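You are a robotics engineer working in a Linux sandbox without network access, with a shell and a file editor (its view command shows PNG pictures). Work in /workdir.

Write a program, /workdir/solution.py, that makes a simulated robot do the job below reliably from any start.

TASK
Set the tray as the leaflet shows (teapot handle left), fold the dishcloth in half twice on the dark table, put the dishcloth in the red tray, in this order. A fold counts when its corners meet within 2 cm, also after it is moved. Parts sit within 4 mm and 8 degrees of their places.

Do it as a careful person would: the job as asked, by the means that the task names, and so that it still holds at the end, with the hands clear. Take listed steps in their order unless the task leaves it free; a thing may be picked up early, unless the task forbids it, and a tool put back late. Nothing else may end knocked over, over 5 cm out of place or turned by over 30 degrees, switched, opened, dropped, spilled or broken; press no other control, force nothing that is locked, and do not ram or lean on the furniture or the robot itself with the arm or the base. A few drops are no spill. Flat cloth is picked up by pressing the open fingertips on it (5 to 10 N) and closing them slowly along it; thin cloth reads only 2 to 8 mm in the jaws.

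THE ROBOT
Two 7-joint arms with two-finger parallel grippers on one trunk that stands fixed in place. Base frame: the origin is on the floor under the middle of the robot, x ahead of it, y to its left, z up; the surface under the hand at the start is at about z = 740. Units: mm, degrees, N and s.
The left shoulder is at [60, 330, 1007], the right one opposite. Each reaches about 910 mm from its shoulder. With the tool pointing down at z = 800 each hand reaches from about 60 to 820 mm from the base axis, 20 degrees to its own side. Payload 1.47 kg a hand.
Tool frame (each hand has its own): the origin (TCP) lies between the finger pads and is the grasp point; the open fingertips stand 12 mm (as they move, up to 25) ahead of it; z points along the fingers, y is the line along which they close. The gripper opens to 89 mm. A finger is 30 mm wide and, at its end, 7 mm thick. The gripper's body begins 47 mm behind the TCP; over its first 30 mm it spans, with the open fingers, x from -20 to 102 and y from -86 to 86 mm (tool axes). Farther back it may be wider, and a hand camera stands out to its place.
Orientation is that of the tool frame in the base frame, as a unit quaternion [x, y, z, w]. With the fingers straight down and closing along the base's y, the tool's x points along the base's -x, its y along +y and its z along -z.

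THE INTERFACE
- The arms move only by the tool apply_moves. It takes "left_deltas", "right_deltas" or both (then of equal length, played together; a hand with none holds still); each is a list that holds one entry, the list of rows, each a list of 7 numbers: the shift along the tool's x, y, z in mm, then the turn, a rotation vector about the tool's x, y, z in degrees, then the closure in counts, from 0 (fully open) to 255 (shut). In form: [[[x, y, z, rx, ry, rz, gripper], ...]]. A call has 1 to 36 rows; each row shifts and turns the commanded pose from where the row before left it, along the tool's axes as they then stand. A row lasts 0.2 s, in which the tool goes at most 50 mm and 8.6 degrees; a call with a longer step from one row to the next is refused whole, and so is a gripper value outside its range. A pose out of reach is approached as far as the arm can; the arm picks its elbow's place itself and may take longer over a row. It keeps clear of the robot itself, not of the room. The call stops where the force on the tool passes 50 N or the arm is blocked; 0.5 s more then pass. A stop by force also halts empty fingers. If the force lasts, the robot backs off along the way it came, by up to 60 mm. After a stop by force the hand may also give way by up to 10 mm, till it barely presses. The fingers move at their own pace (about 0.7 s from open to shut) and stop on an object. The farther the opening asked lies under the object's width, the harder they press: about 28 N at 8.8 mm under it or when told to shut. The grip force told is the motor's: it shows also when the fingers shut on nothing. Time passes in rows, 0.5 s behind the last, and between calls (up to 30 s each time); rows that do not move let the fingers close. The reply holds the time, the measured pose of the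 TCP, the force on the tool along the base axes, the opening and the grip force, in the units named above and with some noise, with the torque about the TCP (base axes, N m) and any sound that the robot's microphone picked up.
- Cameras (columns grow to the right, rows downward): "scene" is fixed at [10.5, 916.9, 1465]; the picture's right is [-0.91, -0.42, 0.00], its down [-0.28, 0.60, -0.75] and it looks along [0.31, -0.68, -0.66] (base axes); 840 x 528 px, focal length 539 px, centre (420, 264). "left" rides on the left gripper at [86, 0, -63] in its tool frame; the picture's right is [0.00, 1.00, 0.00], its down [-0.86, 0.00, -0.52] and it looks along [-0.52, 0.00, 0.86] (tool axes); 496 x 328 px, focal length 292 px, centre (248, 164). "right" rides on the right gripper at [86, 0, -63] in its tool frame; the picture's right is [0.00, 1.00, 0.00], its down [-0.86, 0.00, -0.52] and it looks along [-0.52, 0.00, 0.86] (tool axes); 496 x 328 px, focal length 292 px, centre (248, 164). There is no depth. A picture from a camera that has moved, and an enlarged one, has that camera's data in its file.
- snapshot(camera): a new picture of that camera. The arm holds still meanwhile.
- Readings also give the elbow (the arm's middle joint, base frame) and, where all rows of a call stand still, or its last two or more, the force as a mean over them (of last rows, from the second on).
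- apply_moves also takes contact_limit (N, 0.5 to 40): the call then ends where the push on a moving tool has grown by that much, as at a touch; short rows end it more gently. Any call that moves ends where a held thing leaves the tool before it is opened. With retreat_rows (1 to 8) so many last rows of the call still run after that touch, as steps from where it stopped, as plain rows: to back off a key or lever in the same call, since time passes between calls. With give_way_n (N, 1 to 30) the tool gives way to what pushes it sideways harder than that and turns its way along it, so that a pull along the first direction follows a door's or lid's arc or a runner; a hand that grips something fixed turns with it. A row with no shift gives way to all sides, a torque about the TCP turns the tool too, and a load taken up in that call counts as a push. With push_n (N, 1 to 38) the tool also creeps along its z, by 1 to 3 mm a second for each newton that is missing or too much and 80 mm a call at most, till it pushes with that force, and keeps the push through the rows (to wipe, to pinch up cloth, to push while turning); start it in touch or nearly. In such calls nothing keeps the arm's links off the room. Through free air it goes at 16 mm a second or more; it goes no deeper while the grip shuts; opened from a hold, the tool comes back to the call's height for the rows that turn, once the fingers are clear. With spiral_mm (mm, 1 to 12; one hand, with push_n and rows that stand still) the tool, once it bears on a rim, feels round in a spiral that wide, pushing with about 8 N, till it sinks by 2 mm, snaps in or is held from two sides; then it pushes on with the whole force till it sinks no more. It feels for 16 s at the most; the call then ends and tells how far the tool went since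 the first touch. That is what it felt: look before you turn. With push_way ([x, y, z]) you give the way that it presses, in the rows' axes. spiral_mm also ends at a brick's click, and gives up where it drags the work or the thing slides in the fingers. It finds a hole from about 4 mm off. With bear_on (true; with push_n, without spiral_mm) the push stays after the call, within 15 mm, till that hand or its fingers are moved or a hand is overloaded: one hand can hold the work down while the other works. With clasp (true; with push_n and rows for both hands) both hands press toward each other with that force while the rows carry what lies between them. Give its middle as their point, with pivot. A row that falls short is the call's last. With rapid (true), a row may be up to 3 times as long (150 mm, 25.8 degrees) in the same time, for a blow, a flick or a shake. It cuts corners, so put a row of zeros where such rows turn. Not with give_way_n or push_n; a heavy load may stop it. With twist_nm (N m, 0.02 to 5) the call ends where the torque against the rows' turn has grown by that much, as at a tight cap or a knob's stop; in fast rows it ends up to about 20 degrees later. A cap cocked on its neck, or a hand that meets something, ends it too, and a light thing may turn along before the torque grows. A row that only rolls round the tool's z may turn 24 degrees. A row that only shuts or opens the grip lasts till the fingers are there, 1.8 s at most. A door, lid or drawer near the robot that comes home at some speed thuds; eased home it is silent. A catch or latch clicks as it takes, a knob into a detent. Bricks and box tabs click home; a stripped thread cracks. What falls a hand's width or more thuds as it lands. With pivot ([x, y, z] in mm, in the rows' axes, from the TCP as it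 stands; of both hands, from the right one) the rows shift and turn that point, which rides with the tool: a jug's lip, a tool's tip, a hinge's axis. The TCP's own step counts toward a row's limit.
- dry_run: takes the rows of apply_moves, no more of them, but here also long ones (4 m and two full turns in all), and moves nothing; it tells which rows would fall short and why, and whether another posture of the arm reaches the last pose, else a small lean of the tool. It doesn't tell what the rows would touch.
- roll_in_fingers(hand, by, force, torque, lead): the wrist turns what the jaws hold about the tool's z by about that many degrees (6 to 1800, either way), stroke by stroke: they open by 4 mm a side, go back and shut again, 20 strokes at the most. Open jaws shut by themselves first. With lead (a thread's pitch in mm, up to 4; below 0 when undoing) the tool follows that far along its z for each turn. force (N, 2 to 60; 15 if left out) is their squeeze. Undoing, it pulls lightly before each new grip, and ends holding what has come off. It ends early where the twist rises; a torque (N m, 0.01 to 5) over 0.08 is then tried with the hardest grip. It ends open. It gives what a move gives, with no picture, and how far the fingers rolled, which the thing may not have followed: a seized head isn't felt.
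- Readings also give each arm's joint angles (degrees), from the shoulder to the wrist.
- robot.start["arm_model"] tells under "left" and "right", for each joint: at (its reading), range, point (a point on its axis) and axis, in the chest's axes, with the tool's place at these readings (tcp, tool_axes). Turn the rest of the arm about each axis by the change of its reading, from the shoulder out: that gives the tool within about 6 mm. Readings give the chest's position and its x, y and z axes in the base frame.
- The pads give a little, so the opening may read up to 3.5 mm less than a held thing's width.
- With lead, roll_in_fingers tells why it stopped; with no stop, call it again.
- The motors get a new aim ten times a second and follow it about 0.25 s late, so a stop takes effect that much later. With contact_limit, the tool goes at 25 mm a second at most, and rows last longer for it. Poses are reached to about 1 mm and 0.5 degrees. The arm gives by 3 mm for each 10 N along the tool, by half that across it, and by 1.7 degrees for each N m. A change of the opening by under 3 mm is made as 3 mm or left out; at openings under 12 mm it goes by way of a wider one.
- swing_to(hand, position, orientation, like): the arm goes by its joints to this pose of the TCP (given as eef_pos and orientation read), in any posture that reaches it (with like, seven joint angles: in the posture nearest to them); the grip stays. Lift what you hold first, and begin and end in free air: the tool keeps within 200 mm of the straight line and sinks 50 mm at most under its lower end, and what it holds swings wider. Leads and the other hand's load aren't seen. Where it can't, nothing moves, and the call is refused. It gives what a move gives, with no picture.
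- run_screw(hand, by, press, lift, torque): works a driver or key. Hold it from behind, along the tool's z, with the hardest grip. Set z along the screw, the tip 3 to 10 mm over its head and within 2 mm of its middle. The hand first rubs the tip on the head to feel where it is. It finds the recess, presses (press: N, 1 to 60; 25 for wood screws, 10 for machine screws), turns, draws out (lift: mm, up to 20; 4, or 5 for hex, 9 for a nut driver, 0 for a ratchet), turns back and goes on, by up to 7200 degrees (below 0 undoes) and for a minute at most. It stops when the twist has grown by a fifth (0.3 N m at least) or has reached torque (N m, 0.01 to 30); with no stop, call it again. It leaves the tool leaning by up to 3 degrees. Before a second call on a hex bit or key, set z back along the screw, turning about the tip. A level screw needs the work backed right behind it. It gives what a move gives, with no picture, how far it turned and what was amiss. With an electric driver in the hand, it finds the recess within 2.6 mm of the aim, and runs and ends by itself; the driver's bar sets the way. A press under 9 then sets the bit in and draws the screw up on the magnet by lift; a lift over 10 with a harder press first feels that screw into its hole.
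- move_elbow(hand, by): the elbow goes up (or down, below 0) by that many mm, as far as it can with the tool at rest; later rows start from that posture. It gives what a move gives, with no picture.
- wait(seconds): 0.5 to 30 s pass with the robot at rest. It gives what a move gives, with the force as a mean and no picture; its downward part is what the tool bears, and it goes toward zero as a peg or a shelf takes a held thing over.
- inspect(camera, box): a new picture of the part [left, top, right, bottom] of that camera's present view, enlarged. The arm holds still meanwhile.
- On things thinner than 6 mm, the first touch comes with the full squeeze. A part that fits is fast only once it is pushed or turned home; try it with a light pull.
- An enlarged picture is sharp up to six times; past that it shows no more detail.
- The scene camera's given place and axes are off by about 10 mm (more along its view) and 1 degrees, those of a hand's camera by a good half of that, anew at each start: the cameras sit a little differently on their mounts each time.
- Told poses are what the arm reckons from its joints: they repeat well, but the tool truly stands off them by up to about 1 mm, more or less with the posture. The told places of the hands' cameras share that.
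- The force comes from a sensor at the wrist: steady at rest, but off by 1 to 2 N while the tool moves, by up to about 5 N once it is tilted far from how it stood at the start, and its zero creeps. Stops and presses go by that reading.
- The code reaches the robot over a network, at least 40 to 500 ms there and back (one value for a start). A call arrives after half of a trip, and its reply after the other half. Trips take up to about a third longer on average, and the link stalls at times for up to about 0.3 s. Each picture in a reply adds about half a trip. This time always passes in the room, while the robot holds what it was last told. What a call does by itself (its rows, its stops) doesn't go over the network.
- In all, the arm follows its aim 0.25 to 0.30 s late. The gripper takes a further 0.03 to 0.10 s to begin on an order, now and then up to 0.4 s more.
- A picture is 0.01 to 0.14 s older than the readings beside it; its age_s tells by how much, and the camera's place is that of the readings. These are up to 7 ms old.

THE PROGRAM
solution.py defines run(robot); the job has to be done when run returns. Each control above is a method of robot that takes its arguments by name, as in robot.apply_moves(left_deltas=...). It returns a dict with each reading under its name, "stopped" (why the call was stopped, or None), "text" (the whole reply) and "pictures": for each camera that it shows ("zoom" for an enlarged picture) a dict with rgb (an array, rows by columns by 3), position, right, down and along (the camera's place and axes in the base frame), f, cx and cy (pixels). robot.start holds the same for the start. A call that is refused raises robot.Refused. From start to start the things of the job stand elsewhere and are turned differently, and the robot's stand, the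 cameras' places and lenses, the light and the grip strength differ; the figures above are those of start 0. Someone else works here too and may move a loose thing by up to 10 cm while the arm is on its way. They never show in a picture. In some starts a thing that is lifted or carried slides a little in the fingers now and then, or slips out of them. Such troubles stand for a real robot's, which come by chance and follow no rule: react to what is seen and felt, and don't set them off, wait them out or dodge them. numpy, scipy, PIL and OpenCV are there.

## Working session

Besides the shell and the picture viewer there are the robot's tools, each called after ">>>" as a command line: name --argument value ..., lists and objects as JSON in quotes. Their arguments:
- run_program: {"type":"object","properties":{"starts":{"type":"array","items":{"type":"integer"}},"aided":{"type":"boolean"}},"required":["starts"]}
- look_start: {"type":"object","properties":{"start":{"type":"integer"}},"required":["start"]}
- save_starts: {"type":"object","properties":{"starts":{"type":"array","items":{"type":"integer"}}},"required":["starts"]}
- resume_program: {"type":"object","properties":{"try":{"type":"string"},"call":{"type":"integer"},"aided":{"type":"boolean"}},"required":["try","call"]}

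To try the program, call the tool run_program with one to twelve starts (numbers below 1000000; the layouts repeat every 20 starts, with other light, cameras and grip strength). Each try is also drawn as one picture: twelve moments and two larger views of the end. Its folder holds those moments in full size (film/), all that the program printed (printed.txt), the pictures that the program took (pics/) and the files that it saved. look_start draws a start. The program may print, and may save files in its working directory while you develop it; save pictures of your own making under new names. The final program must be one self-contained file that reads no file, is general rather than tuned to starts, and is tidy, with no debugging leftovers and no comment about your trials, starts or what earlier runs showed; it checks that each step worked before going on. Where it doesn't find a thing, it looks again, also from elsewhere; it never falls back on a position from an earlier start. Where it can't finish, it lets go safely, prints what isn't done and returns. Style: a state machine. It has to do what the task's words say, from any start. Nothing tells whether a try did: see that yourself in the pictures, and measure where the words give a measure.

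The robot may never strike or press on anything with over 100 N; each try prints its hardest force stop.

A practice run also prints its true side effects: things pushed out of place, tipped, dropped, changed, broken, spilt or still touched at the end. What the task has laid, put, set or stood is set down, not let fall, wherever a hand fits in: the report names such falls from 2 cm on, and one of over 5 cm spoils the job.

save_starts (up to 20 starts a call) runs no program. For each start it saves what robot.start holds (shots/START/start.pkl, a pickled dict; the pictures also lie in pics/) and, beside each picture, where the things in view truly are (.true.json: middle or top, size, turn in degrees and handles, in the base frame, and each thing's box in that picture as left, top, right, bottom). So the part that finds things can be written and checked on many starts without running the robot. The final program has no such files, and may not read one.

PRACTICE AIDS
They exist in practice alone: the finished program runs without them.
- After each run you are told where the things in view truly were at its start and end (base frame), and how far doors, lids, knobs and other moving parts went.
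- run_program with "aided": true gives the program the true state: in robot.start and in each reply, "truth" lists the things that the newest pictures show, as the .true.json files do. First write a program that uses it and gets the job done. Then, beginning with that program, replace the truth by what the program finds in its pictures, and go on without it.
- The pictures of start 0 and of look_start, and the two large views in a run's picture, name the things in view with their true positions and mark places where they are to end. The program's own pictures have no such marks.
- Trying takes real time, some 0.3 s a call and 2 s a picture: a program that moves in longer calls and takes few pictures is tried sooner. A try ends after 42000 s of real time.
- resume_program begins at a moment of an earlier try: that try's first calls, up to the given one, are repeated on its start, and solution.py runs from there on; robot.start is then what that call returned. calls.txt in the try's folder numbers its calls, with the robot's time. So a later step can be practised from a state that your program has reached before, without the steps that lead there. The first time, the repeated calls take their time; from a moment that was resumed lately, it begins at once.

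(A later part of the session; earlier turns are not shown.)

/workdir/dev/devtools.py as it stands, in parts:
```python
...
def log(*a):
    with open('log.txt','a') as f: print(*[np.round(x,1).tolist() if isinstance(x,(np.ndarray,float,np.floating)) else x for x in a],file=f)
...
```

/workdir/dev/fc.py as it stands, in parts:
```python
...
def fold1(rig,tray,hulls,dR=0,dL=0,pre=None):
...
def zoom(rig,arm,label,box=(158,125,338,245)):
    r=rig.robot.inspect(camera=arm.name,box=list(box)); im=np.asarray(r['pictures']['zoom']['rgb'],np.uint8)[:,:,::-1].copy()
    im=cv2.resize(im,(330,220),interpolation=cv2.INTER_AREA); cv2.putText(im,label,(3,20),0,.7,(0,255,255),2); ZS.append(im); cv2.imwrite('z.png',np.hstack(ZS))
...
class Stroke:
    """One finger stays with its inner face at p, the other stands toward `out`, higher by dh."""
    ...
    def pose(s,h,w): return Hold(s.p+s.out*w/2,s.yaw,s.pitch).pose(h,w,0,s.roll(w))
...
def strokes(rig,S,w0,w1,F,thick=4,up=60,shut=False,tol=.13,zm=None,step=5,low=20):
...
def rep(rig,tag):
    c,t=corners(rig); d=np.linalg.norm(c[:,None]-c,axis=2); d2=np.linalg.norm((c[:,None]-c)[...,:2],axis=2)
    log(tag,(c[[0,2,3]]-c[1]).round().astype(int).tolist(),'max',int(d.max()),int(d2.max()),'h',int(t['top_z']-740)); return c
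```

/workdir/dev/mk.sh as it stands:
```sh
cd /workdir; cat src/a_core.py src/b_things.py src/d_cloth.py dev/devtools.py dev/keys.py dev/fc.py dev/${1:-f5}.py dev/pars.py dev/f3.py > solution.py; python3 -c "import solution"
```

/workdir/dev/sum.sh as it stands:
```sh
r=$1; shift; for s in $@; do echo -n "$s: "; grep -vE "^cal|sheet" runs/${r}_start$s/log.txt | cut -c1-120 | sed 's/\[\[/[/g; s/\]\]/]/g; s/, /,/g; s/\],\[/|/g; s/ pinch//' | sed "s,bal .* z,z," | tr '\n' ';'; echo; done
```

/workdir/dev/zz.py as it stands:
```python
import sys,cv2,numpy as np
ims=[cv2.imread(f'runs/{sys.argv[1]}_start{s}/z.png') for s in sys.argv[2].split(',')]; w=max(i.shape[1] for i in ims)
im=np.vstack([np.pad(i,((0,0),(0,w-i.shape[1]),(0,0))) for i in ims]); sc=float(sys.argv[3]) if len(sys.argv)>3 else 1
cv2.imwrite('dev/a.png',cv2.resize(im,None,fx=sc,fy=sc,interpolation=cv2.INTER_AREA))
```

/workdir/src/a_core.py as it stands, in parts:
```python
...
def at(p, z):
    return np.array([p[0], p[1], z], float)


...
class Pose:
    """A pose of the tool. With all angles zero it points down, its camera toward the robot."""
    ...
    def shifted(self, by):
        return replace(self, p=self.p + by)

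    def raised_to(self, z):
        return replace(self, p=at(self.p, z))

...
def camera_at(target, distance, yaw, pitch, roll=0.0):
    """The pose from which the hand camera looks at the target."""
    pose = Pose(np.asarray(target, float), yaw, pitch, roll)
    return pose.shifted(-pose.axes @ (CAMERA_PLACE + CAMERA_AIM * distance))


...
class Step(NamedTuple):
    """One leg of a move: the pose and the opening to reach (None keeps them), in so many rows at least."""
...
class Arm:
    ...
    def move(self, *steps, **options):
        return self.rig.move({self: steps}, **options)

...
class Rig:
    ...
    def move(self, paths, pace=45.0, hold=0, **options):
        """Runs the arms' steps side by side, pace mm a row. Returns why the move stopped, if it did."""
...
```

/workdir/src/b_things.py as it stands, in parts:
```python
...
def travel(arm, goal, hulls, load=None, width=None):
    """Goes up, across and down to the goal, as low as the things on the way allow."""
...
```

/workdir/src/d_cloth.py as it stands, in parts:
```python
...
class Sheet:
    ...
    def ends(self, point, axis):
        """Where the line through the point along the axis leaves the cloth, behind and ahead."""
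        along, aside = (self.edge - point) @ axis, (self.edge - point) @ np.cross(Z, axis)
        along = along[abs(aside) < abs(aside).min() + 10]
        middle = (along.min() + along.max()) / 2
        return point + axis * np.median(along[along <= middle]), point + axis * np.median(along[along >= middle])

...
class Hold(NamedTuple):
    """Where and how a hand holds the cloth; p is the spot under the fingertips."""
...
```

>>> run_program --starts '[10,15,12,8,0,9,4,6,14,17,7,11]' --aided true

```text
start 10: the program ran to its end; ended at 109 s after 47 calls; force stops 0; side effects: none; picture: runs/040_start10/film.png
truly, at the start (base frame, mm): clay teapot middle [274.0, 381.0, 772.0], turned -10.0 degrees; tea strainer middle [231.0, 251.0, 758.0], turned 99.0 degrees; teapot lid middle [244.0, 170.0, 756.0], turned 87.0 degrees; green tea caddy middle [549.0, 506.0, 775.0], turned -78.0 degrees; caddy lid middle [341.0, 224.0, 750.0], turned 95.0 degrees; tasting cup middle [314.0, 514.0, 765.0], turned -79.0 degrees; tasting cup middle [650.0, 605.0, 765.0], turned -61.0 degrees; tasting cup middle [459.0, 543.0, 765.0], turned 46.0 degrees; tasting cup middle [344.0, 623.0, 765.0], turned 60.0 degrees; dishcloth middle [428.0, -33.0, 741.0], its own corners [[243.0, 98.0, 741.0], [261.0, -175.0, 741.0], [604.0, -158.0, 741.0], [586.0, 115.0, 742.0]], 100% lying open; dark table top [530.0, 100.0, 740.0], turned -90.0 degrees; towel basket top [400.0, -300.0, 745.0], turned -90.0 degrees; bamboo tea tray middle [485.0, 325.0, 748.0], turned -90.0 degrees; tea tray leaflet middle [721.0, 326.0, 873.0], turned -96.0 degrees; red tray middle [400.0, -300.0, 755.0], turned -90.0 degrees
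truly, at the end (base frame, mm): clay teapot middle [274.0, 381.0, 772.0], turned -10.0 degrees; tea strainer middle [231.0, 251.0, 758.0], turned 99.0 degrees; teapot lid middle [244.0, 170.0, 756.0], turned 87.0 degrees; green tea caddy middle [549.0, 506.0, 775.0], turned -78.0 degrees; caddy lid middle [341.0, 224.0, 750.0], turned 95.0 degrees; tasting cup middle [314.0, 514.0, 765.0], turned -79.0 degrees; tasting cup middle [650.0, 605.0, 765.0], turned -61.0 degrees; tasting cup middle [459.0, 543.0, 765.0], turned 46.0 degrees; tasting cup middle [344.0, 623.0, 765.0], turned 60.0 degrees; dishcloth middle [380.0, 44.0, 747.0], its own corners [[461.0, 111.0, 741.0], [377.0, -2.0, 761.0], [472.0, 115.0, 745.0], [459.0, 107.0, 743.0]], 27% lying open; dark table top [530.0, 100.0, 740.0], turned -90.0 degrees; towel basket top [400.0, -300.0, 745.0], turned -90.0 degrees; bamboo tea tray middle [485.0, 325.0, 748.0], turned -90.0 degrees; tea tray leaflet middle [721.0, 326.0, 873.0], turned -96.0 degrees; red tray middle [400.0, -300.0, 755.0], turned -90.0 degrees

start 15: the program ran to its end; ended at 101 s after 47 calls; force stops 0; side effects: none; picture: runs/040_start15/film.png
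truly, at the start (base frame, mm): clay teapot middle [361.0, 380.0, 772.0], turned 1.0 degrees; tea strainer middle [326.0, 255.0, 758.0], turned 90.0 degrees; teapot lid middle [287.0, 166.0, 756.0], turned 92.0 degrees; green tea caddy middle [311.0, 520.0, 775.0], turned 139.0 degrees; caddy lid middle [401.0, 169.0, 750.0], turned 104.0 degrees; tasting cup middle [461.0, 614.0, 765.0], turned -47.0 degrees; tasting cup middle [621.0, 515.0, 765.0], turned 72.0 degrees; tasting cup middle [395.0, 517.0, 765.0], turned 165.0 degrees; tasting cup middle [562.0, 624.0, 765.0], turned 100.0 degrees; dishcloth middle [487.0, -35.0, 741.0], its own corners [[323.0, 120.0, 741.0], [302.0, -152.0, 741.0], [644.0, -184.0, 741.0], [664.0, 89.0, 742.0]], 100% lying open; dark table top [580.0, 100.0, 740.0], turned -90.0 degrees; towel basket top [450.0, -300.0, 745.0], turned -90.0 degrees; bamboo tea tray middle [535.0, 325.0, 748.0], turned -90.0 degrees; red tray middle [450.0, -300.0, 755.0], turned -90.0 degrees; tea tray leaflet middle [782.0, 252.0, 873.0], turned -87.0 degrees
truly, at the end (base frame, mm): clay teapot middle [361.0, 380.0, 772.0], turned 1.0 degrees; tea strainer middle [326.0, 255.0, 758.0], turned 90.0 degrees; teapot lid middle [287.0, 166.0, 756.0], turned 92.0 degrees; green tea caddy middle [311.0, 520.0, 775.0], turned 139.0 degrees; caddy lid middle [401.0, 169.0, 750.0], turned 104.0 degrees; tasting cup middle [461.0, 614.0, 765.0], turned -47.0 degrees; tasting cup middle [621.0, 515.0, 765.0], turned 72.0 degrees; tasting cup middle [395.0, 517.0, 765.0], turned 165.0 degrees; tasting cup middle [562.0, 624.0, 765.0], turned 100.0 degrees; dishcloth middle [406.0, 48.0, 746.0], its own corners [[484.0, 119.0, 741.0], [486.0, 100.0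, 746.0], [488.0, 116.0, 744.0], [482.0, 118.0, 743.0]], 27% lying open; dark table top [580.0, 100.0, 740.0], turned -90.0 degrees; bamboo tea tray middle [535.0, 325.0, 748.0], turned -90.0 degrees; tea tray leaflet middle [782.0, 252.0, 873.0], turned -87.0 degrees; red tray middle [450.0, -300.0, 755.0], turned -90.0 degrees

start 12: the program ran to its end; ended at 108 s after 48 calls; force stops 0; side effects: none; picture: runs/040_start12/film.png
truly, at the start (base frame, mm): clay teapot middle [309.0, 373.0, 772.0], turned -1.0 degrees; tea strainer middle [246.0, 188.0, 758.0], turned 69.0 degrees; teapot lid middle [267.0, 101.0, 756.0], turned 89.0 degrees; green tea caddy middle [342.0, 191.0, 775.0], turned 100.0 degrees; caddy lid middle [350.0, 109.0, 750.0], turned 85.0 degrees; tasting cup middle [265.0, 505.0, 765.0], turned 41.0 degrees; tasting cup middle [435.0, 468.0, 765.0], turned 103.0 degrees; tasting cup middle [454.0, 573.0, 765.0], turned -117.0 degrees; tasting cup middle [639.0, 484.0, 765.0], turned 52.0 degrees; dishcloth middle [370.0, -80.0, 741.0], its own corners [[199.0, 68.0, 741.0], [191.0, -205.0, 741.0], [533.0, -221.0, 741.0], [541.0, 53.0, 742.0]], 100% lying open; dark table top [530.0, 50.0, 740.0], turned -90.0 degrees; towel basket top [400.0, -350.0, 745.0], turned -90.0 degrees; bamboo tea tray middle [485.0, 275.0, 748.0], turned -90.0 degrees; tea tray leaflet middle [752.0, 202.0, 873.0], turned -87.0 degrees
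truly, at the end (base frame, mm): clay teapot middle [309.0, 373.0, 772.0], turned -1.0 degrees; tea strainer middle [246.0, 188.0, 758.0], turned 69.0 degrees; teapot lid middle [267.0, 101.0, 756.0], turned 89.0 degrees; green tea caddy middle [342.0, 191.0, 775.0], turned 100.0 degrees; caddy lid middle [350.0, 109.0, 750.0], turned 85.0 degrees; tasting cup middle [265.0, 505.0, 765.0], turned 41.0 degrees; tasting cup middle [435.0, 468.0, 765.0], turned 103.0 degrees; tasting cup middle [454.0, 573.0, 765.0], turned -117.0 degrees; tasting cup middle [639.0, 484.0, 765.0], turned 52.0 degrees; dishcloth middle [395.0, -3.0, 747.0], its own corners [[463.0, 82.0, 741.0], [445.0, 63.0, 751.0], [462.0, 76.0, 745.0], [461.0, 80.0, 743.0]], 27% lying open; dark table top [530.0, 50.0, 740.0], turned -90.0 degrees; bamboo tea tray middle [485.0, 275.0, 748.0], turned -90.0 degrees; tea tray leaflet middle [752.0, 202.0, 873.0], turned -87.0 degrees; red tray middle [400.0, -350.0, 755.0], turned -90.0 degrees

start 8: the program ran to its end; ended at 129 s after 47 calls; force stops 0; side effects: none; picture: runs/040_start8/film.png
truly, at the start (base frame, mm): clay teapot middle [324.0, 327.0, 772.0], turned -3.0 degrees; tea strainer middle [302.0, 192.0, 758.0], turned 75.0 degrees; teapot lid middle [299.0, 106.0, 756.0], turned 96.0 degrees; green tea caddy middle [401.0, 210.0, 775.0], turned 91.0 degrees; caddy lid middle [417.0, 93.0, 750.0], turned -84.0 degrees; tasting cup middle [323.0, 465.0, 765.0], turned 72.0 degrees; tasting cup middle [492.0, 542.0, 765.0], turned -27.0 degrees; tasting cup middle [629.0, 555.0, 765.0], turned 134.0 degrees; tasting cup middle [429.0, 456.0, 765.0], turned -8.0 degrees; dishcloth middle [425.0, -88.0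, 741.0], its own corners [[251.0, 57.0, 741.0], [248.0, -217.0, 741.0], [591.0, -227.0, 741.0], [594.0, 47.0, 742.0]], 100% lying open; dark table top [580.0, 50.0, 740.0], turned -90.0 degrees; towel basket top [450.0, -350.0, 745.0], turned -90.0 degrees; bamboo tea tray middle [535.0, 275.0, 748.0], turned -90.0 degrees; tea tray leaflet middle [762.0, 263.0, 873.0], turned -84.0 degrees; red tray middle [450.0, -350.0, 755.0], turned -90.0 degrees
truly, at the end (base frame, mm): clay teapot middle [324.0, 327.0, 772.0], turned -3.0 degrees; tea strainer middle [302.0, 192.0, 758.0], turned 75.0 degrees; teapot lid middle [299.0, 106.0, 756.0], turned 96.0 degrees; green tea caddy middle [401.0, 210.0, 775.0], turned 91.0 degrees; caddy lid middle [413.0, 121.0, 750.0], turned -83.0 degrees; tasting cup middle [323.0, 465.0, 765.0], turned 72.0 degrees; tasting cup middle [492.0, 542.0, 765.0], turned -27.0 degrees; tasting cup middle [629.0, 555.0, 765.0], turned 134.0 degrees; tasting cup middle [429.0, 456.0, 765.0], turned -8.0 degrees; dishcloth middle [412.0, -3.0, 747.0], its own corners [[485.0, 67.0, 741.0], [443.0, -27.0, 747.0], [495.0, 70.0, 746.0], [483.0, 65.0, 743.0]], 28% lying open; dark table top [580.0, 50.0, 740.0], turned -90.0 degrees; bamboo tea tray middle [535.0, 275.0, 748.0], turned -90.0 degrees; tea tray leaflet middle [762.0, 263.0, 873.0], turned -84.0 degrees; red tray middle [450.0, -350.0, 755.0], turned -90.0 degrees

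start 0: the program ran to its end; ended at 100 s after 46 calls; force stops 0; side effects: none; picture: runs/040_start0/film.png
truly, at the start (base frame, mm): clay teapot middle [306.0, 307.0, 772.0], turned 4.0 degrees; tea strainer middle [249.0, 138.0, 758.0], turned 90.0 degrees; teapot lid middle [247.0, 55.0, 756.0], turned 78.0 degrees; green tea caddy middle [328.0, 168.0, 775.0], turned 87.0 degrees; caddy lid middle [338.0, 66.0, 750.0], turned 70.0 degrees; tasting cup middle [541.0, 437.0, 765.0], turned 134.0 degrees; tasting cup middle [255.0, 472.0, 765.0], turned -59.0 degrees; tasting cup middle [371.0, 447.0, 765.0], turned 74.0 degrees; tasting cup middle [432.0, 537.0, 765.0], turned -119.0 degrees; dishcloth middle [378.0, -133.0, 741.0], its own corners [[205.0, 13.0, 741.0], [200.0, -261.0, 741.0], [543.0, -273.0, 741.0], [548.0, 1.0, 742.0]], 100% lying open; dark table top [530.0, 0.0, 740.0], turned -90.0 degrees; towel basket top [400.0, -400.0, 745.0], turned -90.0 degrees; bamboo tea tray middle [485.0, 225.0, 748.0], turned -90.0 degrees; tea tray leaflet middle [755.0, 148.0, 873.0], turned -90.0 degrees; red tray middle [400.0, -400.0, 755.0], turned -90.0 degrees
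truly, at the end (base frame, mm): clay teapot middle [306.0, 307.0, 772.0], turned 4.0 degrees; tea strainer middle [249.0, 138.0, 758.0], turned 90.0 degrees; teapot lid middle [247.0, 55.0, 756.0], turned 78.0 degrees; green tea caddy middle [328.0, 168.0, 775.0], turned 87.0 degrees; caddy lid middle [338.0, 66.0, 750.0], turned 70.0 degrees; tasting cup middle [541.0, 437.0, 765.0], turned 134.0 degrees; tasting cup middle [255.0, 472.0, 765.0], turned -59.0 degrees; tasting cup middle [371.0, 447.0, 765.0], turned 74.0 degrees; tasting cup middle [432.0, 537.0, 765.0], turned -119.0 degrees; dishcloth middle [392.0, -50.0, 748.0], its own corners [[465.0, 20.0, 741.0], [460.0, 15.0, 756.0], [473.0, 17.0, 747.0], [464.0, 19.0, 744.0]], 25% lying open; dark table top [530.0, 0.0, 740.0], turned -90.0 degrees; towel basket top [400.0, -400.0, 745.0], turned -90.0 degrees; bamboo tea tray middle [485.0, 225.0, 748.0], turned -90.0 degrees; tea tray leaflet middle [755.0, 148.0, 873.0], turned -90.0 degrees; red tray middle [400.0, -400.0, 755.0], turned -90.0 degrees

start 9: the program ran to its end; ended at 106 s after 47 calls; force stops 0; side effects: none; picture: runs/040_start9/film.png
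truly, at the start (base frame, mm): clay teapot middle [340.0, 283.0, 772.0], turned -3.0 degrees; tea strainer middle [321.0, 150.0, 758.0], turned 110.0 degrees; teapot lid middle [314.0, 62.0, 756.0], turned 93.0 degrees; green tea caddy middle [405.0, 152.0, 775.0], turned 87.0 degrees; caddy lid middle [400.0, 66.0, 750.0], turned 94.0 degrees; tasting cup middle [390.0, 400.0, 765.0], turned 94.0 degrees; tasting cup middle [598.0, 442.0, 765.0], turned -101.0 degrees; tasting cup middle [514.0, 423.0, 765.0], turned -13.0 degrees; tasting cup middle [469.0, 545.0, 765.0], turned -31.0 degrees; dishcloth middle [436.0, -135.0, 741.0], its own corners [[254.0, 0.0, 741.0], [266.0, -273.0, 741.0], [609.0, -264.0, 741.0], [597.0, 9.0, 742.0]], 100% lying open; dark table top [580.0, 0.0, 740.0], turned -90.0 degrees; towel basket top [450.0, -400.0, 745.0], turned -90.0 degrees; bamboo tea tray middle [535.0, 225.0, 748.0], turned -90.0 degrees
truly, at the end (base frame, mm): clay teapot middle [340.0, 283.0, 772.0], turned -3.0 degrees; tea strainer middle [321.0, 150.0, 758.0], turned 110.0 degrees; teapot lid middle [314.0, 62.0, 756.0], turned 93.0 degrees; green tea caddy middle [405.0, 152.0, 775.0], turned 87.0 degrees; caddy lid middle [400.0, 66.0, 750.0], turned 94.0 degrees; tasting cup middle [390.0, 400.0, 765.0], turned 94.0 degrees; tasting cup middle [598.0, 442.0, 765.0], turned -101.0 degrees; tasting cup middle [514.0, 423.0, 765.0], turned -13.0 degrees; tasting cup middle [469.0, 545.0, 765.0], turned -31.0 degrees; dishcloth middle [413.0, -60.0, 747.0], its own corners [[484.0, 25.0, 741.0], [466.0, -11.0, 759.0], [478.0, 21.0, 746.0], [487.0, 21.0, 743.0]], 28% lying open; dark table top [580.0, 0.0, 740.0], turned -90.0 degrees; towel basket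 top [450.0, -400.0, 745.0], turned -90.0 degrees; bamboo tea tray middle [535.0, 225.0, 748.0], turned -90.0 degrees; tea tray leaflet middle [794.0, 179.0, 873.0], turned -96.0 degrees; red tray middle [450.0, -400.0, 755.0], turned -90.0 degrees

start 4: the program ran to its end; ended at 110 s after 47 calls; force stops 0; side effects: none; picture: runs/040_start4/film.png
truly, at the start (base frame, mm): clay teapot middle [306.0, 281.0, 772.0], turned 1.0 degrees; tea strainer middle [260.0, 161.0, 758.0], turned 88.0 degrees; teapot lid middle [259.0, 69.0, 756.0], turned 83.0 degrees; green tea caddy middle [342.0, 138.0, 775.0], turned 87.0 degrees; caddy lid middle [339.0, 51.0, 750.0], turned 96.0 degrees; tasting cup middle [383.0, 508.0, 765.0], turned -138.0 degrees; tasting cup middle [430.0, 421.0, 765.0], turned 107.0 degrees; tasting cup middle [284.0, 416.0, 765.0], turned 106.0 degrees; tasting cup middle [511.0, 487.0, 765.0], turned 70.0 degrees; dishcloth middle [372.0, -137.0, 741.0], its own corners [[195.0, 4.0, 741.0], [198.0, -269.0, 741.0], [541.0, -270.0, 741.0], [537.0, 3.0, 742.0]], 100% lying open; dark table top [530.0, 0.0, 740.0], turned -90.0 degrees; red tray middle [400.0, -400.0, 755.0], turned -90.0 degrees; bamboo tea tray middle [485.0, 225.0, 748.0], turned -90.0 degrees; tea tray leaflet middle [685.0, 293.0, 873.0], turned -90.0 degrees
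truly, at the end (base frame, mm): clay teapot middle [306.0, 281.0, 772.0], turned 1.0 degrees; tea strainer middle [260.0, 161.0, 758.0], turned 88.0 degrees; teapot lid middle [259.0, 69.0, 756.0], turned 83.0 degrees; green tea caddy middle [342.0, 138.0, 775.0], turned 87.0 degrees; caddy lid middle [339.0, 55.0, 750.0], turned 96.0 degrees; tasting cup middle [383.0, 508.0, 765.0], turned -138.0 degrees; tasting cup middle [430.0, 421.0, 765.0], turned 107.0 degrees; tasting cup middle [284.0, 416.0, 765.0], turned 106.0 degrees; tasting cup middle [511.0, 487.0, 765.0], turned 70.0 degrees; dishcloth middle [392.0, -33.0, 746.0], its own corners [[476.0, 36.0, 741.0], [453.0, -2.0, 769.0], [470.0, 38.0, 750.0], [474.0, 34.0, 743.0]], 27% lying open; dark table top [530.0, 0.0, 740.0], turned -90.0 degrees; bamboo tea tray middle [485.0, 225.0, 748.0], turned -90.0 degrees; tea tray leaflet middle [685.0, 293.0, 873.0], turned -90.0 degrees; red tray middle [400.0, -400.0, 755.0], turned -90.0 degrees

start 6: the program ran to its end; ended at 109 s after 47 calls; force stops 0; side effects: none; picture: runs/040_start6/film.png
truly, at the start (base frame, mm): clay teapot middle [293.0, 293.0, 772.0], turned 0.0 degrees; tea strainer middle [292.0, 444.0, 758.0], turned -4.0 degrees; teapot lid middle [262.0, 75.0, 756.0], turned -103.0 degrees; green tea caddy middle [349.0, 152.0, 775.0], turned 77.0 degrees; caddy lid middle [274.0, 165.0, 750.0], turned 89.0 degrees; tasting cup middle [631.0, 499.0, 765.0], turned -167.0 degrees; tasting cup middle [472.0, 522.0, 765.0], turned 70.0 degrees; tasting cup middle [381.0, 528.0, 765.0], turned -154.0 degrees; tasting cup middle [420.0, 424.0, 765.0], turned 22.0 degrees; dishcloth middle [378.0, -126.0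, 741.0], its own corners [[189.0, -3.0, 741.0], [217.0, -275.0, 741.0], [559.0, -244.0, 741.0], [530.0, 28.0, 742.0]], 100% lying open; dark table top [530.0, 0.0, 740.0], turned -90.0 degrees; towel basket top [400.0, -400.0, 745.0], turned -90.0 degrees; bamboo tea tray middle [485.0, 225.0, 748.0], turned -90.0 degrees; tea tray leaflet middle [701.0, 209.0, 873.0], turned -87.0 degrees
truly, at the end (base frame, mm): clay teapot middle [293.0, 293.0, 772.0], turned 0.0 degrees; tea strainer middle [292.0, 444.0, 758.0], turned -4.0 degrees; teapot lid middle [262.0, 75.0, 756.0], turned -103.0 degrees; green tea caddy middle [349.0, 152.0, 775.0], turned 77.0 degrees; caddy lid middle [274.0, 165.0, 750.0], turned 89.0 degrees; tasting cup middle [631.0, 499.0, 765.0], turned -167.0 degrees; tasting cup middle [472.0, 522.0, 765.0], turned 70.0 degrees; tasting cup middle [381.0, 528.0, 765.0], turned -154.0 degrees; tasting cup middle [420.0, 424.0, 765.0], turned 22.0 degrees; dishcloth middle [387.0, -45.0, 747.0], its own corners [[463.0, 19.0, 741.0], [462.0, 18.0, 754.0], [470.0, 25.0, 744.0], [461.0, 18.0, 743.0]], 27% lying open; dark table top [530.0, 0.0, 740.0], turned -90.0 degrees; towel basket top [400.0, -400.0, 745.0], turned -90.0 degrees; bamboo tea tray middle [485.0, 225.0, 748.0], turned -90.0 degrees; tea tray leaflet middle [701.0, 209.0, 873.0], turned -87.0 degrees; red tray middle [400.0, -400.0, 755.0], turned -90.0 degrees

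start 14: the program ran to its end; ended at 114 s after 47 calls; force stops 0; side effects: none; picture: runs/040_start14/film.png
truly, at the start (base frame, mm): clay teapot middle [271.0, 303.0, 772.0], turned 4.0 degrees; tea strainer middle [247.0, 175.0, 758.0], turned 94.0 degrees; teapot lid middle [251.0, 65.0, 756.0], turned 104.0 degrees; green tea caddy middle [336.0, 170.0, 775.0], turned 93.0 degrees; caddy lid middle [352.0, 73.0, 750.0], turned 79.0 degrees; tasting cup middle [304.0, 457.0, 765.0], turned 5.0 degrees; tasting cup middle [396.0, 458.0, 765.0], turned 99.0 degrees; tasting cup middle [493.0, 534.0, 765.0], turned 172.0 degrees; tasting cup middle [624.0, 448.0, 765.0], turned 69.0 degrees; dishcloth middle [389.0, -141.0, 741.0], its own corners [[216.0, 5.0, 741.0], [211.0, -268.0, 741.0], [554.0, -279.0, 741.0], [559.0, -6.0, 742.0]], 100% lying open; dark table top [530.0, 0.0, 740.0], turned -90.0 degrees; towel basket top [400.0, -400.0, 745.0], turned -90.0 degrees; bamboo tea tray middle [485.0, 225.0, 748.0], turned -90.0 degrees; tea tray leaflet middle [719.0, 121.0, 873.0], turned -100.0 degrees; red tray middle [400.0, -400.0, 755.0], turned -90.0 degrees
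truly, at the end (base frame, mm): clay teapot middle [271.0, 303.0, 772.0], turned 4.0 degrees; tea strainer middle [247.0, 175.0, 758.0], turned 94.0 degrees; teapot lid middle [251.0, 65.0, 756.0], turned 104.0 degrees; green tea caddy middle [336.0, 170.0, 775.0], turned 93.0 degrees; caddy lid middle [352.0, 73.0, 750.0], turned 79.0 degrees; tasting cup middle [304.0, 457.0, 765.0], turned 5.0 degrees; tasting cup middle [396.0, 458.0, 765.0], turned 99.0 degrees; tasting cup middle [493.0, 534.0, 765.0], turned 172.0 degrees; tasting cup middle [624.0, 448.0, 765.0], turned 69.0 degrees; dishcloth middle [390.0, -81.0, 746.0], its own corners [[459.0, 21.0, 741.0], [452.0, -249.0, 744.0], [456.0, 37.0, 752.0], [459.0, 16.0, 743.0]], 40% lying open; dark table top [530.0, 0.0, 740.0], turned -90.0 degrees; towel basket top [400.0, -400.0, 745.0], turned -90.0 degrees; bamboo tea tray middle [485.0, 225.0, 748.0], turned -90.0 degrees; tea tray leaflet middle [719.0, 121.0, 873.0], turned -100.0 degrees; red tray middle [400.0, -400.0, 755.0], turned -90.0 degrees

start 17: the program ran to its end; ended at 112 s after 50 calls; force stops 0; side effects: tea set leaflet is still touched; picture: runs/040_start17/film.png
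truly, at the start (base frame, mm): clay teapot middle [321.0, 373.0, 772.0], turned 178.0 degrees; tea strainer middle [252.0, 240.0, 758.0], turned 30.0 degrees; teapot lid middle [259.0, 61.0, 756.0], turned 88.0 degrees; green tea caddy middle [300.0, 145.0, 775.0], turned 61.0 degrees; caddy lid middle [342.0, 68.0, 750.0], turned 90.0 degrees; tasting cup middle [366.0, 505.0, 765.0], turned -35.0 degrees; tasting cup middle [478.0, 514.0, 765.0], turned -155.0 degrees; tasting cup middle [460.0, 422.0, 765.0], turned -156.0 degrees; tasting cup middle [706.0, 375.0, 765.0], turned 77.0 degrees; dishcloth middle [437.0, -130.0, 741.0], its own corners [[260.0, 12.0, 741.0], [261.0, -261.0, 741.0], [605.0, -265.0, 741.0], [603.0, 9.0, 742.0]], 100% lying open; dark table top [530.0, 0.0, 740.0], turned -90.0 degrees; towel basket top [400.0, -400.0, 745.0], turned -90.0 degrees; bamboo tea tray middle [485.0, 225.0, 748.0], turned -90.0 degrees; tea tray leaflet middle [718.0, 90.0, 873.0], turned -96.0 degrees; red tray middle [400.0, -400.0, 755.0], turned -90.0 degrees
truly, at the end (base frame, mm): clay teapot middle [321.0, 373.0, 772.0], turned 178.0 degrees; tea strainer middle [252.0, 240.0, 758.0], turned 30.0 degrees; teapot lid middle [259.0, 61.0, 756.0], turned 88.0 degrees; green tea caddy middle [300.0, 145.0, 775.0], turned 61.0 degrees; caddy lid middle [342.0, 68.0, 750.0], turned 90.0 degrees; tasting cup middle [366.0, 505.0, 765.0], turned -35.0 degrees; tasting cup middle [478.0, 514.0, 765.0], turned -155.0 degrees; tasting cup middle [460.0, 422.0, 765.0], turned -156.0 degrees; tasting cup middle [754.0, 440.0, 765.0], turned 53.0 degrees; dishcloth middle [393.0, -37.0, 749.0], its own corners [[475.0, 49.0, 741.0], [373.0, -146.0, 741.0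], [480.0, -6.0, 758.0], [481.0, 19.0, 743.0]], 30% lying open; dark table top [530.0, 0.0, 740.0], turned -90.0 degrees; towel basket top [400.0, -400.0, 745.0], turned -90.0 degrees; bamboo tea tray middle [483.0, 225.0, 748.0], turned -91.0 degrees; tea tray leaflet middle [724.0, 198.0, 880.0], turned -113.0 degrees; red tray middle [400.0, -400.0, 755.0], turned -90.0 degrees

start 7: the program ran to its end; ended at 109 s after 48 calls; force stops 0; side effects: none; picture: runs/040_start7/film.png
truly, at the start (base frame, mm): clay teapot middle [389.0, 343.0, 772.0], turned -6.0 degrees; tea strainer middle [338.0, 209.0, 758.0], turned 98.0 degrees; teapot lid middle [331.0, 126.0, 756.0], turned 94.0 degrees; green tea caddy middle [435.0, 198.0, 775.0], turned 83.0 degrees; caddy lid middle [452.0, 122.0, 750.0], turned 83.0 degrees; tasting cup middle [645.0, 488.0, 765.0], turned 62.0 degrees; tasting cup middle [624.0, 588.0, 765.0], turned 146.0 degrees; tasting cup middle [429.0, 483.0, 765.0], turned -67.0 degrees; tasting cup middle [451.0, 575.0, 765.0], turned -150.0 degrees; dishcloth middle [532.0, -87.0, 741.0], its own corners [[365.0, 66.0, 741.0], [349.0, -206.0, 741.0], [691.0, -233.0, 741.0], [707.0, 41.0, 742.0]], 100% lying open; dark table top [630.0, 50.0, 740.0], turned -90.0 degrees; towel basket top [500.0, -350.0, 745.0], turned -90.0 degrees; bamboo tea tray middle [585.0, 275.0, 748.0], turned -90.0 degrees; red tray middle [500.0, -350.0, 755.0], turned -90.0 degrees
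truly, at the end (base frame, mm): clay teapot middle [389.0, 343.0, 772.0], turned -6.0 degrees; tea strainer middle [338.0, 209.0, 758.0], turned 98.0 degrees; teapot lid middle [331.0, 126.0, 756.0], turned 94.0 degrees; green tea caddy middle [435.0, 198.0, 775.0], turned 83.0 degrees; caddy lid middle [452.0, 122.0, 750.0], turned 83.0 degrees; tasting cup middle [645.0, 488.0, 765.0], turned 62.0 degrees; tasting cup middle [624.0, 588.0, 765.0], turned 146.0 degrees; tasting cup middle [429.0, 483.0, 765.0], turned -67.0 degrees; tasting cup middle [451.0, 575.0, 765.0], turned -150.0 degrees; dishcloth middle [411.0, 13.0, 747.0], its own corners [[476.0, 92.0, 741.0], [471.0, 70.0, 765.0], [485.0, 93.0, 753.0], [475.0, 91.0, 743.0]], 27% lying open; dark table top [630.0, 50.0, 740.0], turned -90.0 degrees; bamboo tea tray middle [585.0, 275.0, 748.0], turned -90.0 degrees; red tray middle [500.0, -350.0, 755.0], turned -90.0 degrees; tea tray leaflet middle [849.0, 274.0, 873.0], turned -87.0 degrees

start 11: the program ran to its end; ended at 105 s after 46 calls; force stops 0; side effects: none; picture: runs/040_start11/film.png
truly, at the start (base frame, mm): clay teapot middle [415.0, 356.0, 772.0], turned -3.0 degrees; tea strainer middle [331.0, 190.0, 758.0], turned 95.0 degrees; teapot lid middle [345.0, 109.0, 756.0], turned 84.0 degrees; green tea caddy middle [442.0, 223.0, 775.0], turned 100.0 degrees; caddy lid middle [576.0, 94.0, 750.0], turned 160.0 degrees; tasting cup middle [613.0, 477.0, 765.0], turned -10.0 degrees; tasting cup middle [518.0, 539.0, 765.0], turned 152.0 degrees; tasting cup middle [681.0, 586.0, 765.0], turned -40.0 degrees; tasting cup middle [411.0, 516.0, 765.0], turned 85.0 degrees; dishcloth middle [469.0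, -90.0, 741.0], its own corners [[296.0, 56.0, 741.0], [292.0, -218.0, 741.0], [634.0, -228.0, 741.0], [638.0, 45.0, 742.0]], 100% lying open; dark table top [630.0, 50.0, 740.0], turned -90.0 degrees; towel basket top [500.0, -350.0, 745.0], turned -90.0 degrees; bamboo tea tray middle [585.0, 275.0, 748.0], turned -90.0 degrees
truly, at the end (base frame, mm): clay teapot middle [415.0, 356.0, 772.0], turned -3.0 degrees; tea strainer middle [331.0, 190.0, 758.0], turned 95.0 degrees; teapot lid middle [345.0, 109.0, 756.0], turned 84.0 degrees; green tea caddy middle [442.0, 223.0, 775.0], turned 100.0 degrees; caddy lid middle [576.0, 94.0, 750.0], turned 160.0 degrees; tasting cup middle [613.0, 477.0, 765.0], turned -10.0 degrees; tasting cup middle [518.0, 539.0, 765.0], turned 152.0 degrees; tasting cup middle [681.0, 586.0, 765.0], turned -40.0 degrees; tasting cup middle [411.0, 516.0, 765.0], turned 85.0 degrees; dishcloth middle [411.0, -35.0, 748.0], its own corners [[483.0, 63.0, 741.0], [449.0, -193.0, 750.0], [487.0, 38.0, 744.0], [486.0, 51.0, 743.0]], 36% lying open; dark table top [630.0, 50.0, 740.0], turned -90.0 degrees; towel basket top [500.0, -350.0, 745.0], turned -90.0 degrees; bamboo tea tray middle [585.0, 275.0, 748.0], turned -90.0 degrees; tea tray leaflet middle [826.0, 205.0, 873.0], turned -78.0 degrees; red tray middle [500.0, -350.0, 755.0], turned -90.0 degrees
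```

```bash
cd /workdir; sed -i 's/| tr/| sed "s,bal .* z,z," | tr/' dev/sum.sh; sh dev/sum.sh 040 10 15 12 8 0 9 4 6 14 17 7 11
```

```text
10: PAR (0,85,40,0);fold1 e1 [-5,1|2,2] e2 [0,-274|7,-273] max 275 h 18; z [1.0,3.0]; z [0.6] w [6.3]; w 24.4 3.3;open [-84,-112,20|11,3,4|-1,-5,2] max 150 149 h 31;press [-84,-113,20|11,4,4|-2,-4,2] max 151 150 h 31;
15: PAR (0,85,40,25);fold1 e1 [-7,0|3,1] e2 [-2,-274|8,-273] max 274 h 18; z [1.0,2.0]; z [0.4] w [5.1]; w 24.3 4.8;STOP 83.0 the move fell short [('right',[413.0,77.0,790.0|20.0,55.0,52.0,83.0,-51.0,89.0,81.0])] ['right han;STOP 83.9 the move fell short [('right',[414.0,77.0,790.0|20.0,55.0,52.0,84.0,-51.0,89.0,81.0])] ['right han;open [-9,-68,42|2,-54,49|-3,-1,2] max 80 68 h 50;press [2,-19,5|4,-3,3|-2,-1,2] max 19 19 h 31;
12: PAR (0,65,40,0);fold1 e1 [-5,0|2,2] e2 [1,-274|8,-272] max 274 h 18; z [1.0,3.0]; z [0.6] w [5.9]; w 24.5 5.2;open [-18,-37,26|-2,-8,11|-2,-2,3] max 48 41 h 43;press [-18,-19,10|-1,-6,4|-2,-2,2] max 28 26 h 42;
8: PAR (0,65,34,0);fold1 e1 [-6,2|1,3] e2 [0,-274|7,-273] max 276 h 18; z [1.0,3.0]; z [0.3] w [2.9]; w 24.4 2.3;open [-42,-94,6|10,3,6|-2,-2,2] max 110 110 h 37;press [-42,-94,6|10,3,5|-2,-2,2] max 110 110 h 37;
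0: PAR (0,50,40,25);fold1 e1 [-8,0|2,1] e2 [-2,-274|8,-273] max 274 h 18; z [1.0,2.0]; z [0.8] w [7.2]; w 24.3 6.8;open [-2,-28,22|8,-7,13|-2,-1,3] max 35 28 h 44;press [-5,-5,15|8,-3,6|-1,-1,3] max 16 13 h 41;
9: PAR (0,65,46,25);fold1 e1 [-6,5|-2,4] e2 [-5,-273|-1,-274] max 278 h 20; z [1.0,3.0]; z [0.3] w [5.6]; w 24.5 3.1;STOP 87.7 the move fell short [('right',[434.0,-5.0,782.0|25.0,37.0,28.0,101.0,-34.0,70.0,69.0])] ['right ha;open [-21,-53,21|-7,-10,16|2,-5,2] max 60 57 h 47;press [-18,-36,18|-6,-4,5|3,-4,2] max 44 40 h 46;
4: PAR (1,55,40,0);fold1 e1 [-5,2|3,3] e2 [1,-274|9,-273] max 276 h 18; z [1.0,3.0]; z [-0.2,0.7] w [2.4,3.8]; w 2.4 3.8;open [-22,-71,11|-5,-1,14|-1,-3,2] max 75 74 h 39;press [-23,-38,28|-6,2,9|-2,-2,2] max 52 44 h 31;
6: PAR (1,55,34,0);fold1 e1 [-9,0|2,0] e2 [-3,-273|8,-273] max 273 h 18; z [1.0,2.0]; z [-0.2,0.6] w [6.1,4.7]; w 2.5 4.7;open [-1,-5,18|5,7,2|-2,0,2] max 20 13 h 34;press [-1,-1,13|7,6,3|-2,-1,2] max 14 11 h 34;
14: PAR (1,30,32,0);fold1 e1 [-7,4|-1,3] e2 [1,-273|7,-274] max 277 h 17; z [1.0,3.0]; z [0.2,0.3] w [1.3,2.4];STOP 87.4 stopped in row 4 (left hand): the held thing left the tool; the commanded pose is now the measured one [('left; w 0.0 2.4;open [-4,-269,2|-1,5,27|1,-5,2] max 275 274 h 35;press [-7,-270,3|-3,16,11|0,-5,2] max 286 286 h 35;
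17: PAR (1,30,38,25);fold1 e1 [26,18|-3,34] e2 [13,-273|-16,-257] max 291 h 23; z [1.0,1.0]; z [-0.1,1.9] w [5.2,5.2]; w 2.8 2.1;open [-101,-194,0|4,-65,20|4,-26,4] max 218 218 h 41;press [-102,-195,0|5,-55,17|6,-30,2] max 220 220 h 41;
7: PAR (1,55,38,25);fold1 e1 [-6,1|2,1] e2 [0,-274|8,-274] max 275 h 18; z [1.0,2.0]; z [0.6,0.1] w [4.8,4.4]; w 4.8 4.0;open [-14,-36,28|9,-3,14|-2,-1,3] max 47 40 h 30;press [-5,-22,24|9,1,12|-1,-1,2] max 32 26 h 31;
11: PAR (0,65,28,0);fold1 e1 [-5,1|2,1] e2 [1,-274|8,-274] max 275 h 18; z [1.0,3.0]; z [0.4] w [3.2]; w 24.3 1.9;open [-33,-256,9|4,-25,3|3,-12,2] max 258 258 h 40;press [-34,-256,9|4,-25,3|3,-12,2] max 258 258 h 40;
```

```bash
cd /workdir; python3 dev/zz.py 040 10,12,0,4,6,7 1.0
```

```text
(no output)
```

View /workdir/dev/a.png

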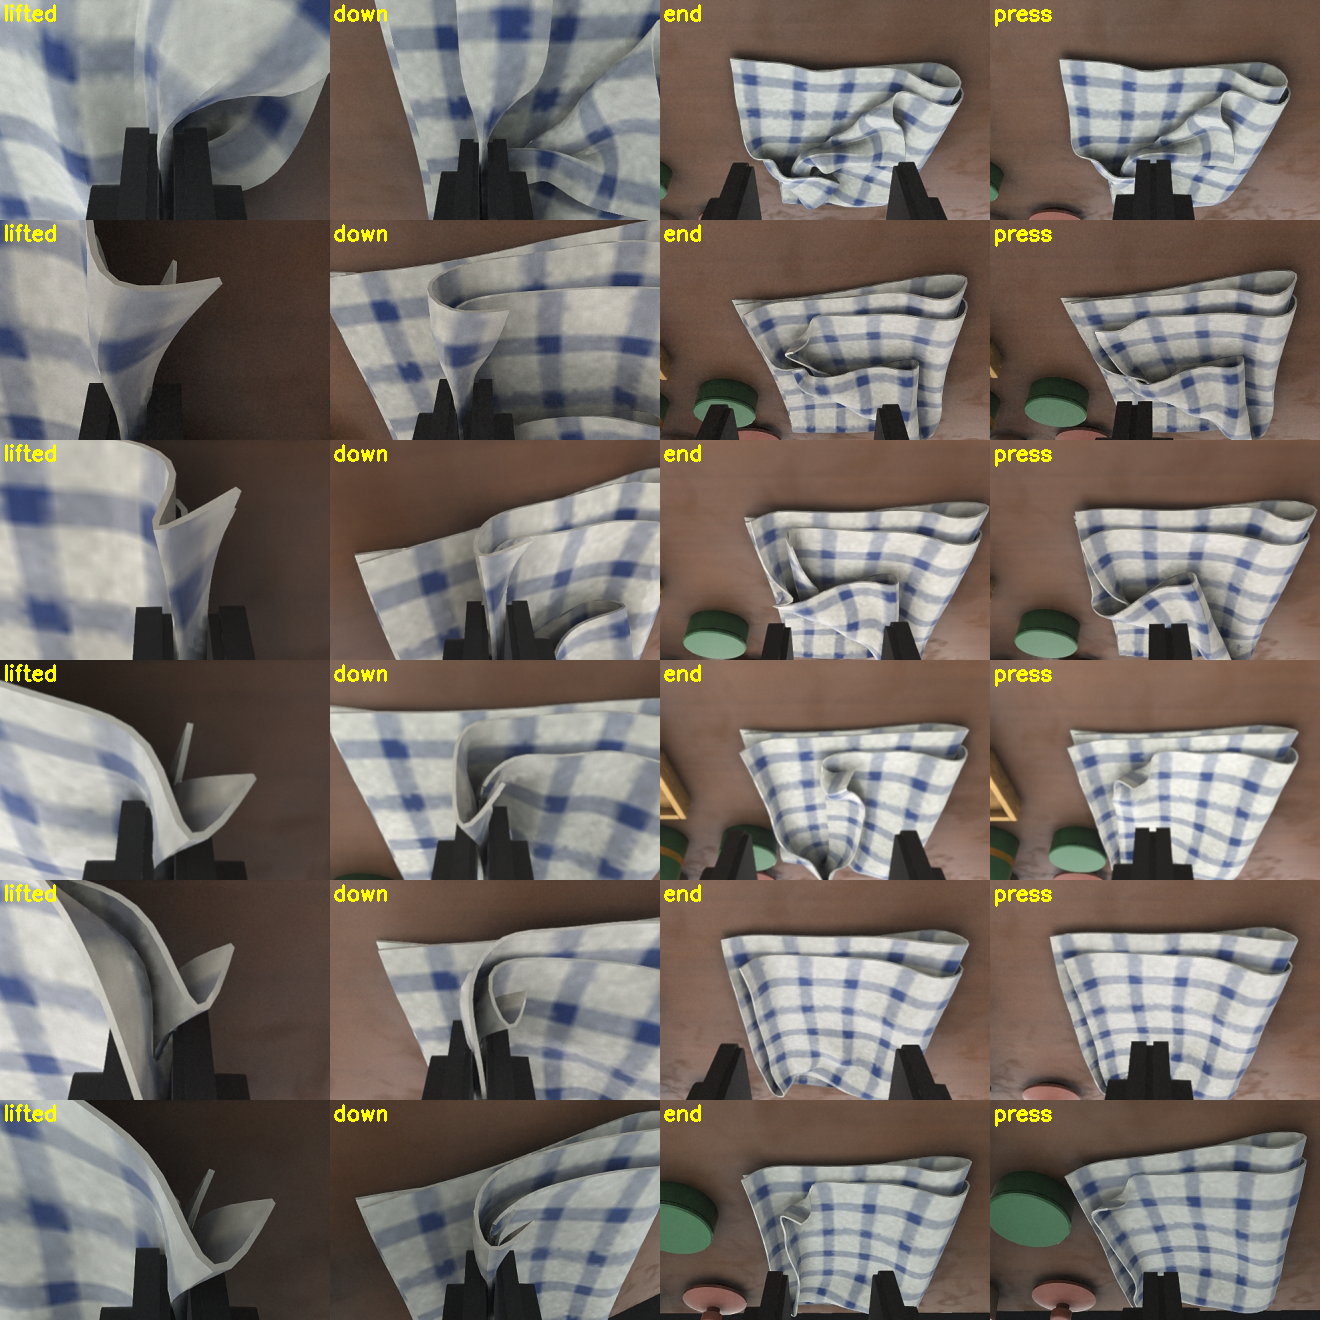

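```bash
cd /workdir; cat > dev/f16.py <<'E'
def cloth_job(rig,tray,hulls,par,yoff=0):
    L,R=rig.left,rig.right
    d,m,hs,over=par; log('PAR',par); W2=m+5
    s,xf,yc,red=fold1(rig,tray,hulls); u=s.y
    a,b=s.ends(s.centre,s.x); E={L:s.ends(a+s.x*25,s.y),R:s.ends(b-s.x*d,s.y)}
    yaws={R:(s.turn+180,0),L:(s.turn,-14)}
    M={L:42,R:m}
    S=[Stroke(h,E[h][0]+u*m,-u,yaws[h][0],-1.6,yaws[h][1],.3) for h in E]
    travel(R,S[-1].pose(110,W2),hulls,width=W2)
    travel(L,S[0].pose(110,W2).shifted(Y*150),hulls,width=W2)
    A={h:Hold(E[h][0]+u*m,*yaws[h]) for h in E}; B={h:Hold(E[h][1]-u*(m-2-over)+s.x*2,*yaws[h]) for h in E}
    strokes(rig,S,W2,14,10,up=85,shut=True)
    rig.move({h:[A[h].pose(20)] for h in E},pace=8,hold=1); zoom(rig,R,'lifted'); log(' w',L.width,R.width)
    rig.move({h:[A[h].pose(25,0,u*15),A[h].pose(48,0,u*45),B[h].pose(48,0,-u*35),B[h].pose(25,0,-u*8),B[h].pose(hs+2)] for h in E},pace=12,hold=2); zoom(rig,R,'down')
    rig.move({h:[Step(B[h].pose(hs+2,w,u*(w-4)/2),w) for w in (14,24,35,46)] for h in E},pace=12,hold=2); zoom(rig,R,'open'); rep(rig,'open')
    rig.move({h:[B[h].pose(hs,46,u*21),B[h].pose(hs,46,u*(21+m-8))] for h in E},pace=6,hold=2); zoom(rig,R,'swept')
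    rig.move({h:[Step(rows=8)] for h in E},push_n=10,bear_on=True)
    rig.move({h:[h.pose.shifted(Z*60)] for h in E},pace=12,hold=1); c=rep(rig,'press')
    travel(L,Pose(np.array([xf+30,yc+300,960]),30),hulls)
    R.move(R.pose.raised_to(860)); R.move(camera_at(at(c[1]-Y*50,745),190,180,-20),hold=2); zoom(rig,R,'end',(100,50,400,250))
    h=Hold(at(c[1]-Y*14-X*14,740),180)
    R.move(Step(h.pose(70,0,-Y*40),0,4),h.pose(12,0,-Y*40),h.pose(11),pace=15,hold=1); R.move(Step(rows=8),push_n=10,bear_on=True); R.move(h.pose(90),pace=15); c=rep(rig,'press')
E
cat > dev/pars.py <<'E'
PARS={10:(22,36,9,0),15:(22,40,9,0),12:(30,36,9,0),8:(30,40,9,0),0:(38,36,9,0),9:(38,40,9,0),4:(22,38,12,0),6:(30,38,12,0),16:(38,38,12,0),19:(22,44,9,0),7:(30,44,9,0),11:(16,38,9,0)}
E
cat > dev/sum.sh <<'E'
r=$1; shift; for s in $@; do echo -n "$s: "; grep -vE "^cal|sheet|^ z " runs/${r}_start$s/log.txt | cut -c1-140 | sed 's/\[\[/[/g; s/\]\]/]/g; s/, /,/g; s/\],\[/|/g; s/ e2 .*//; s/bal .* z/z/' | cut -c1-90| tr '\n' ';'; echo; done
E
sh dev/mk.sh f16
```

```text
(no output)
```

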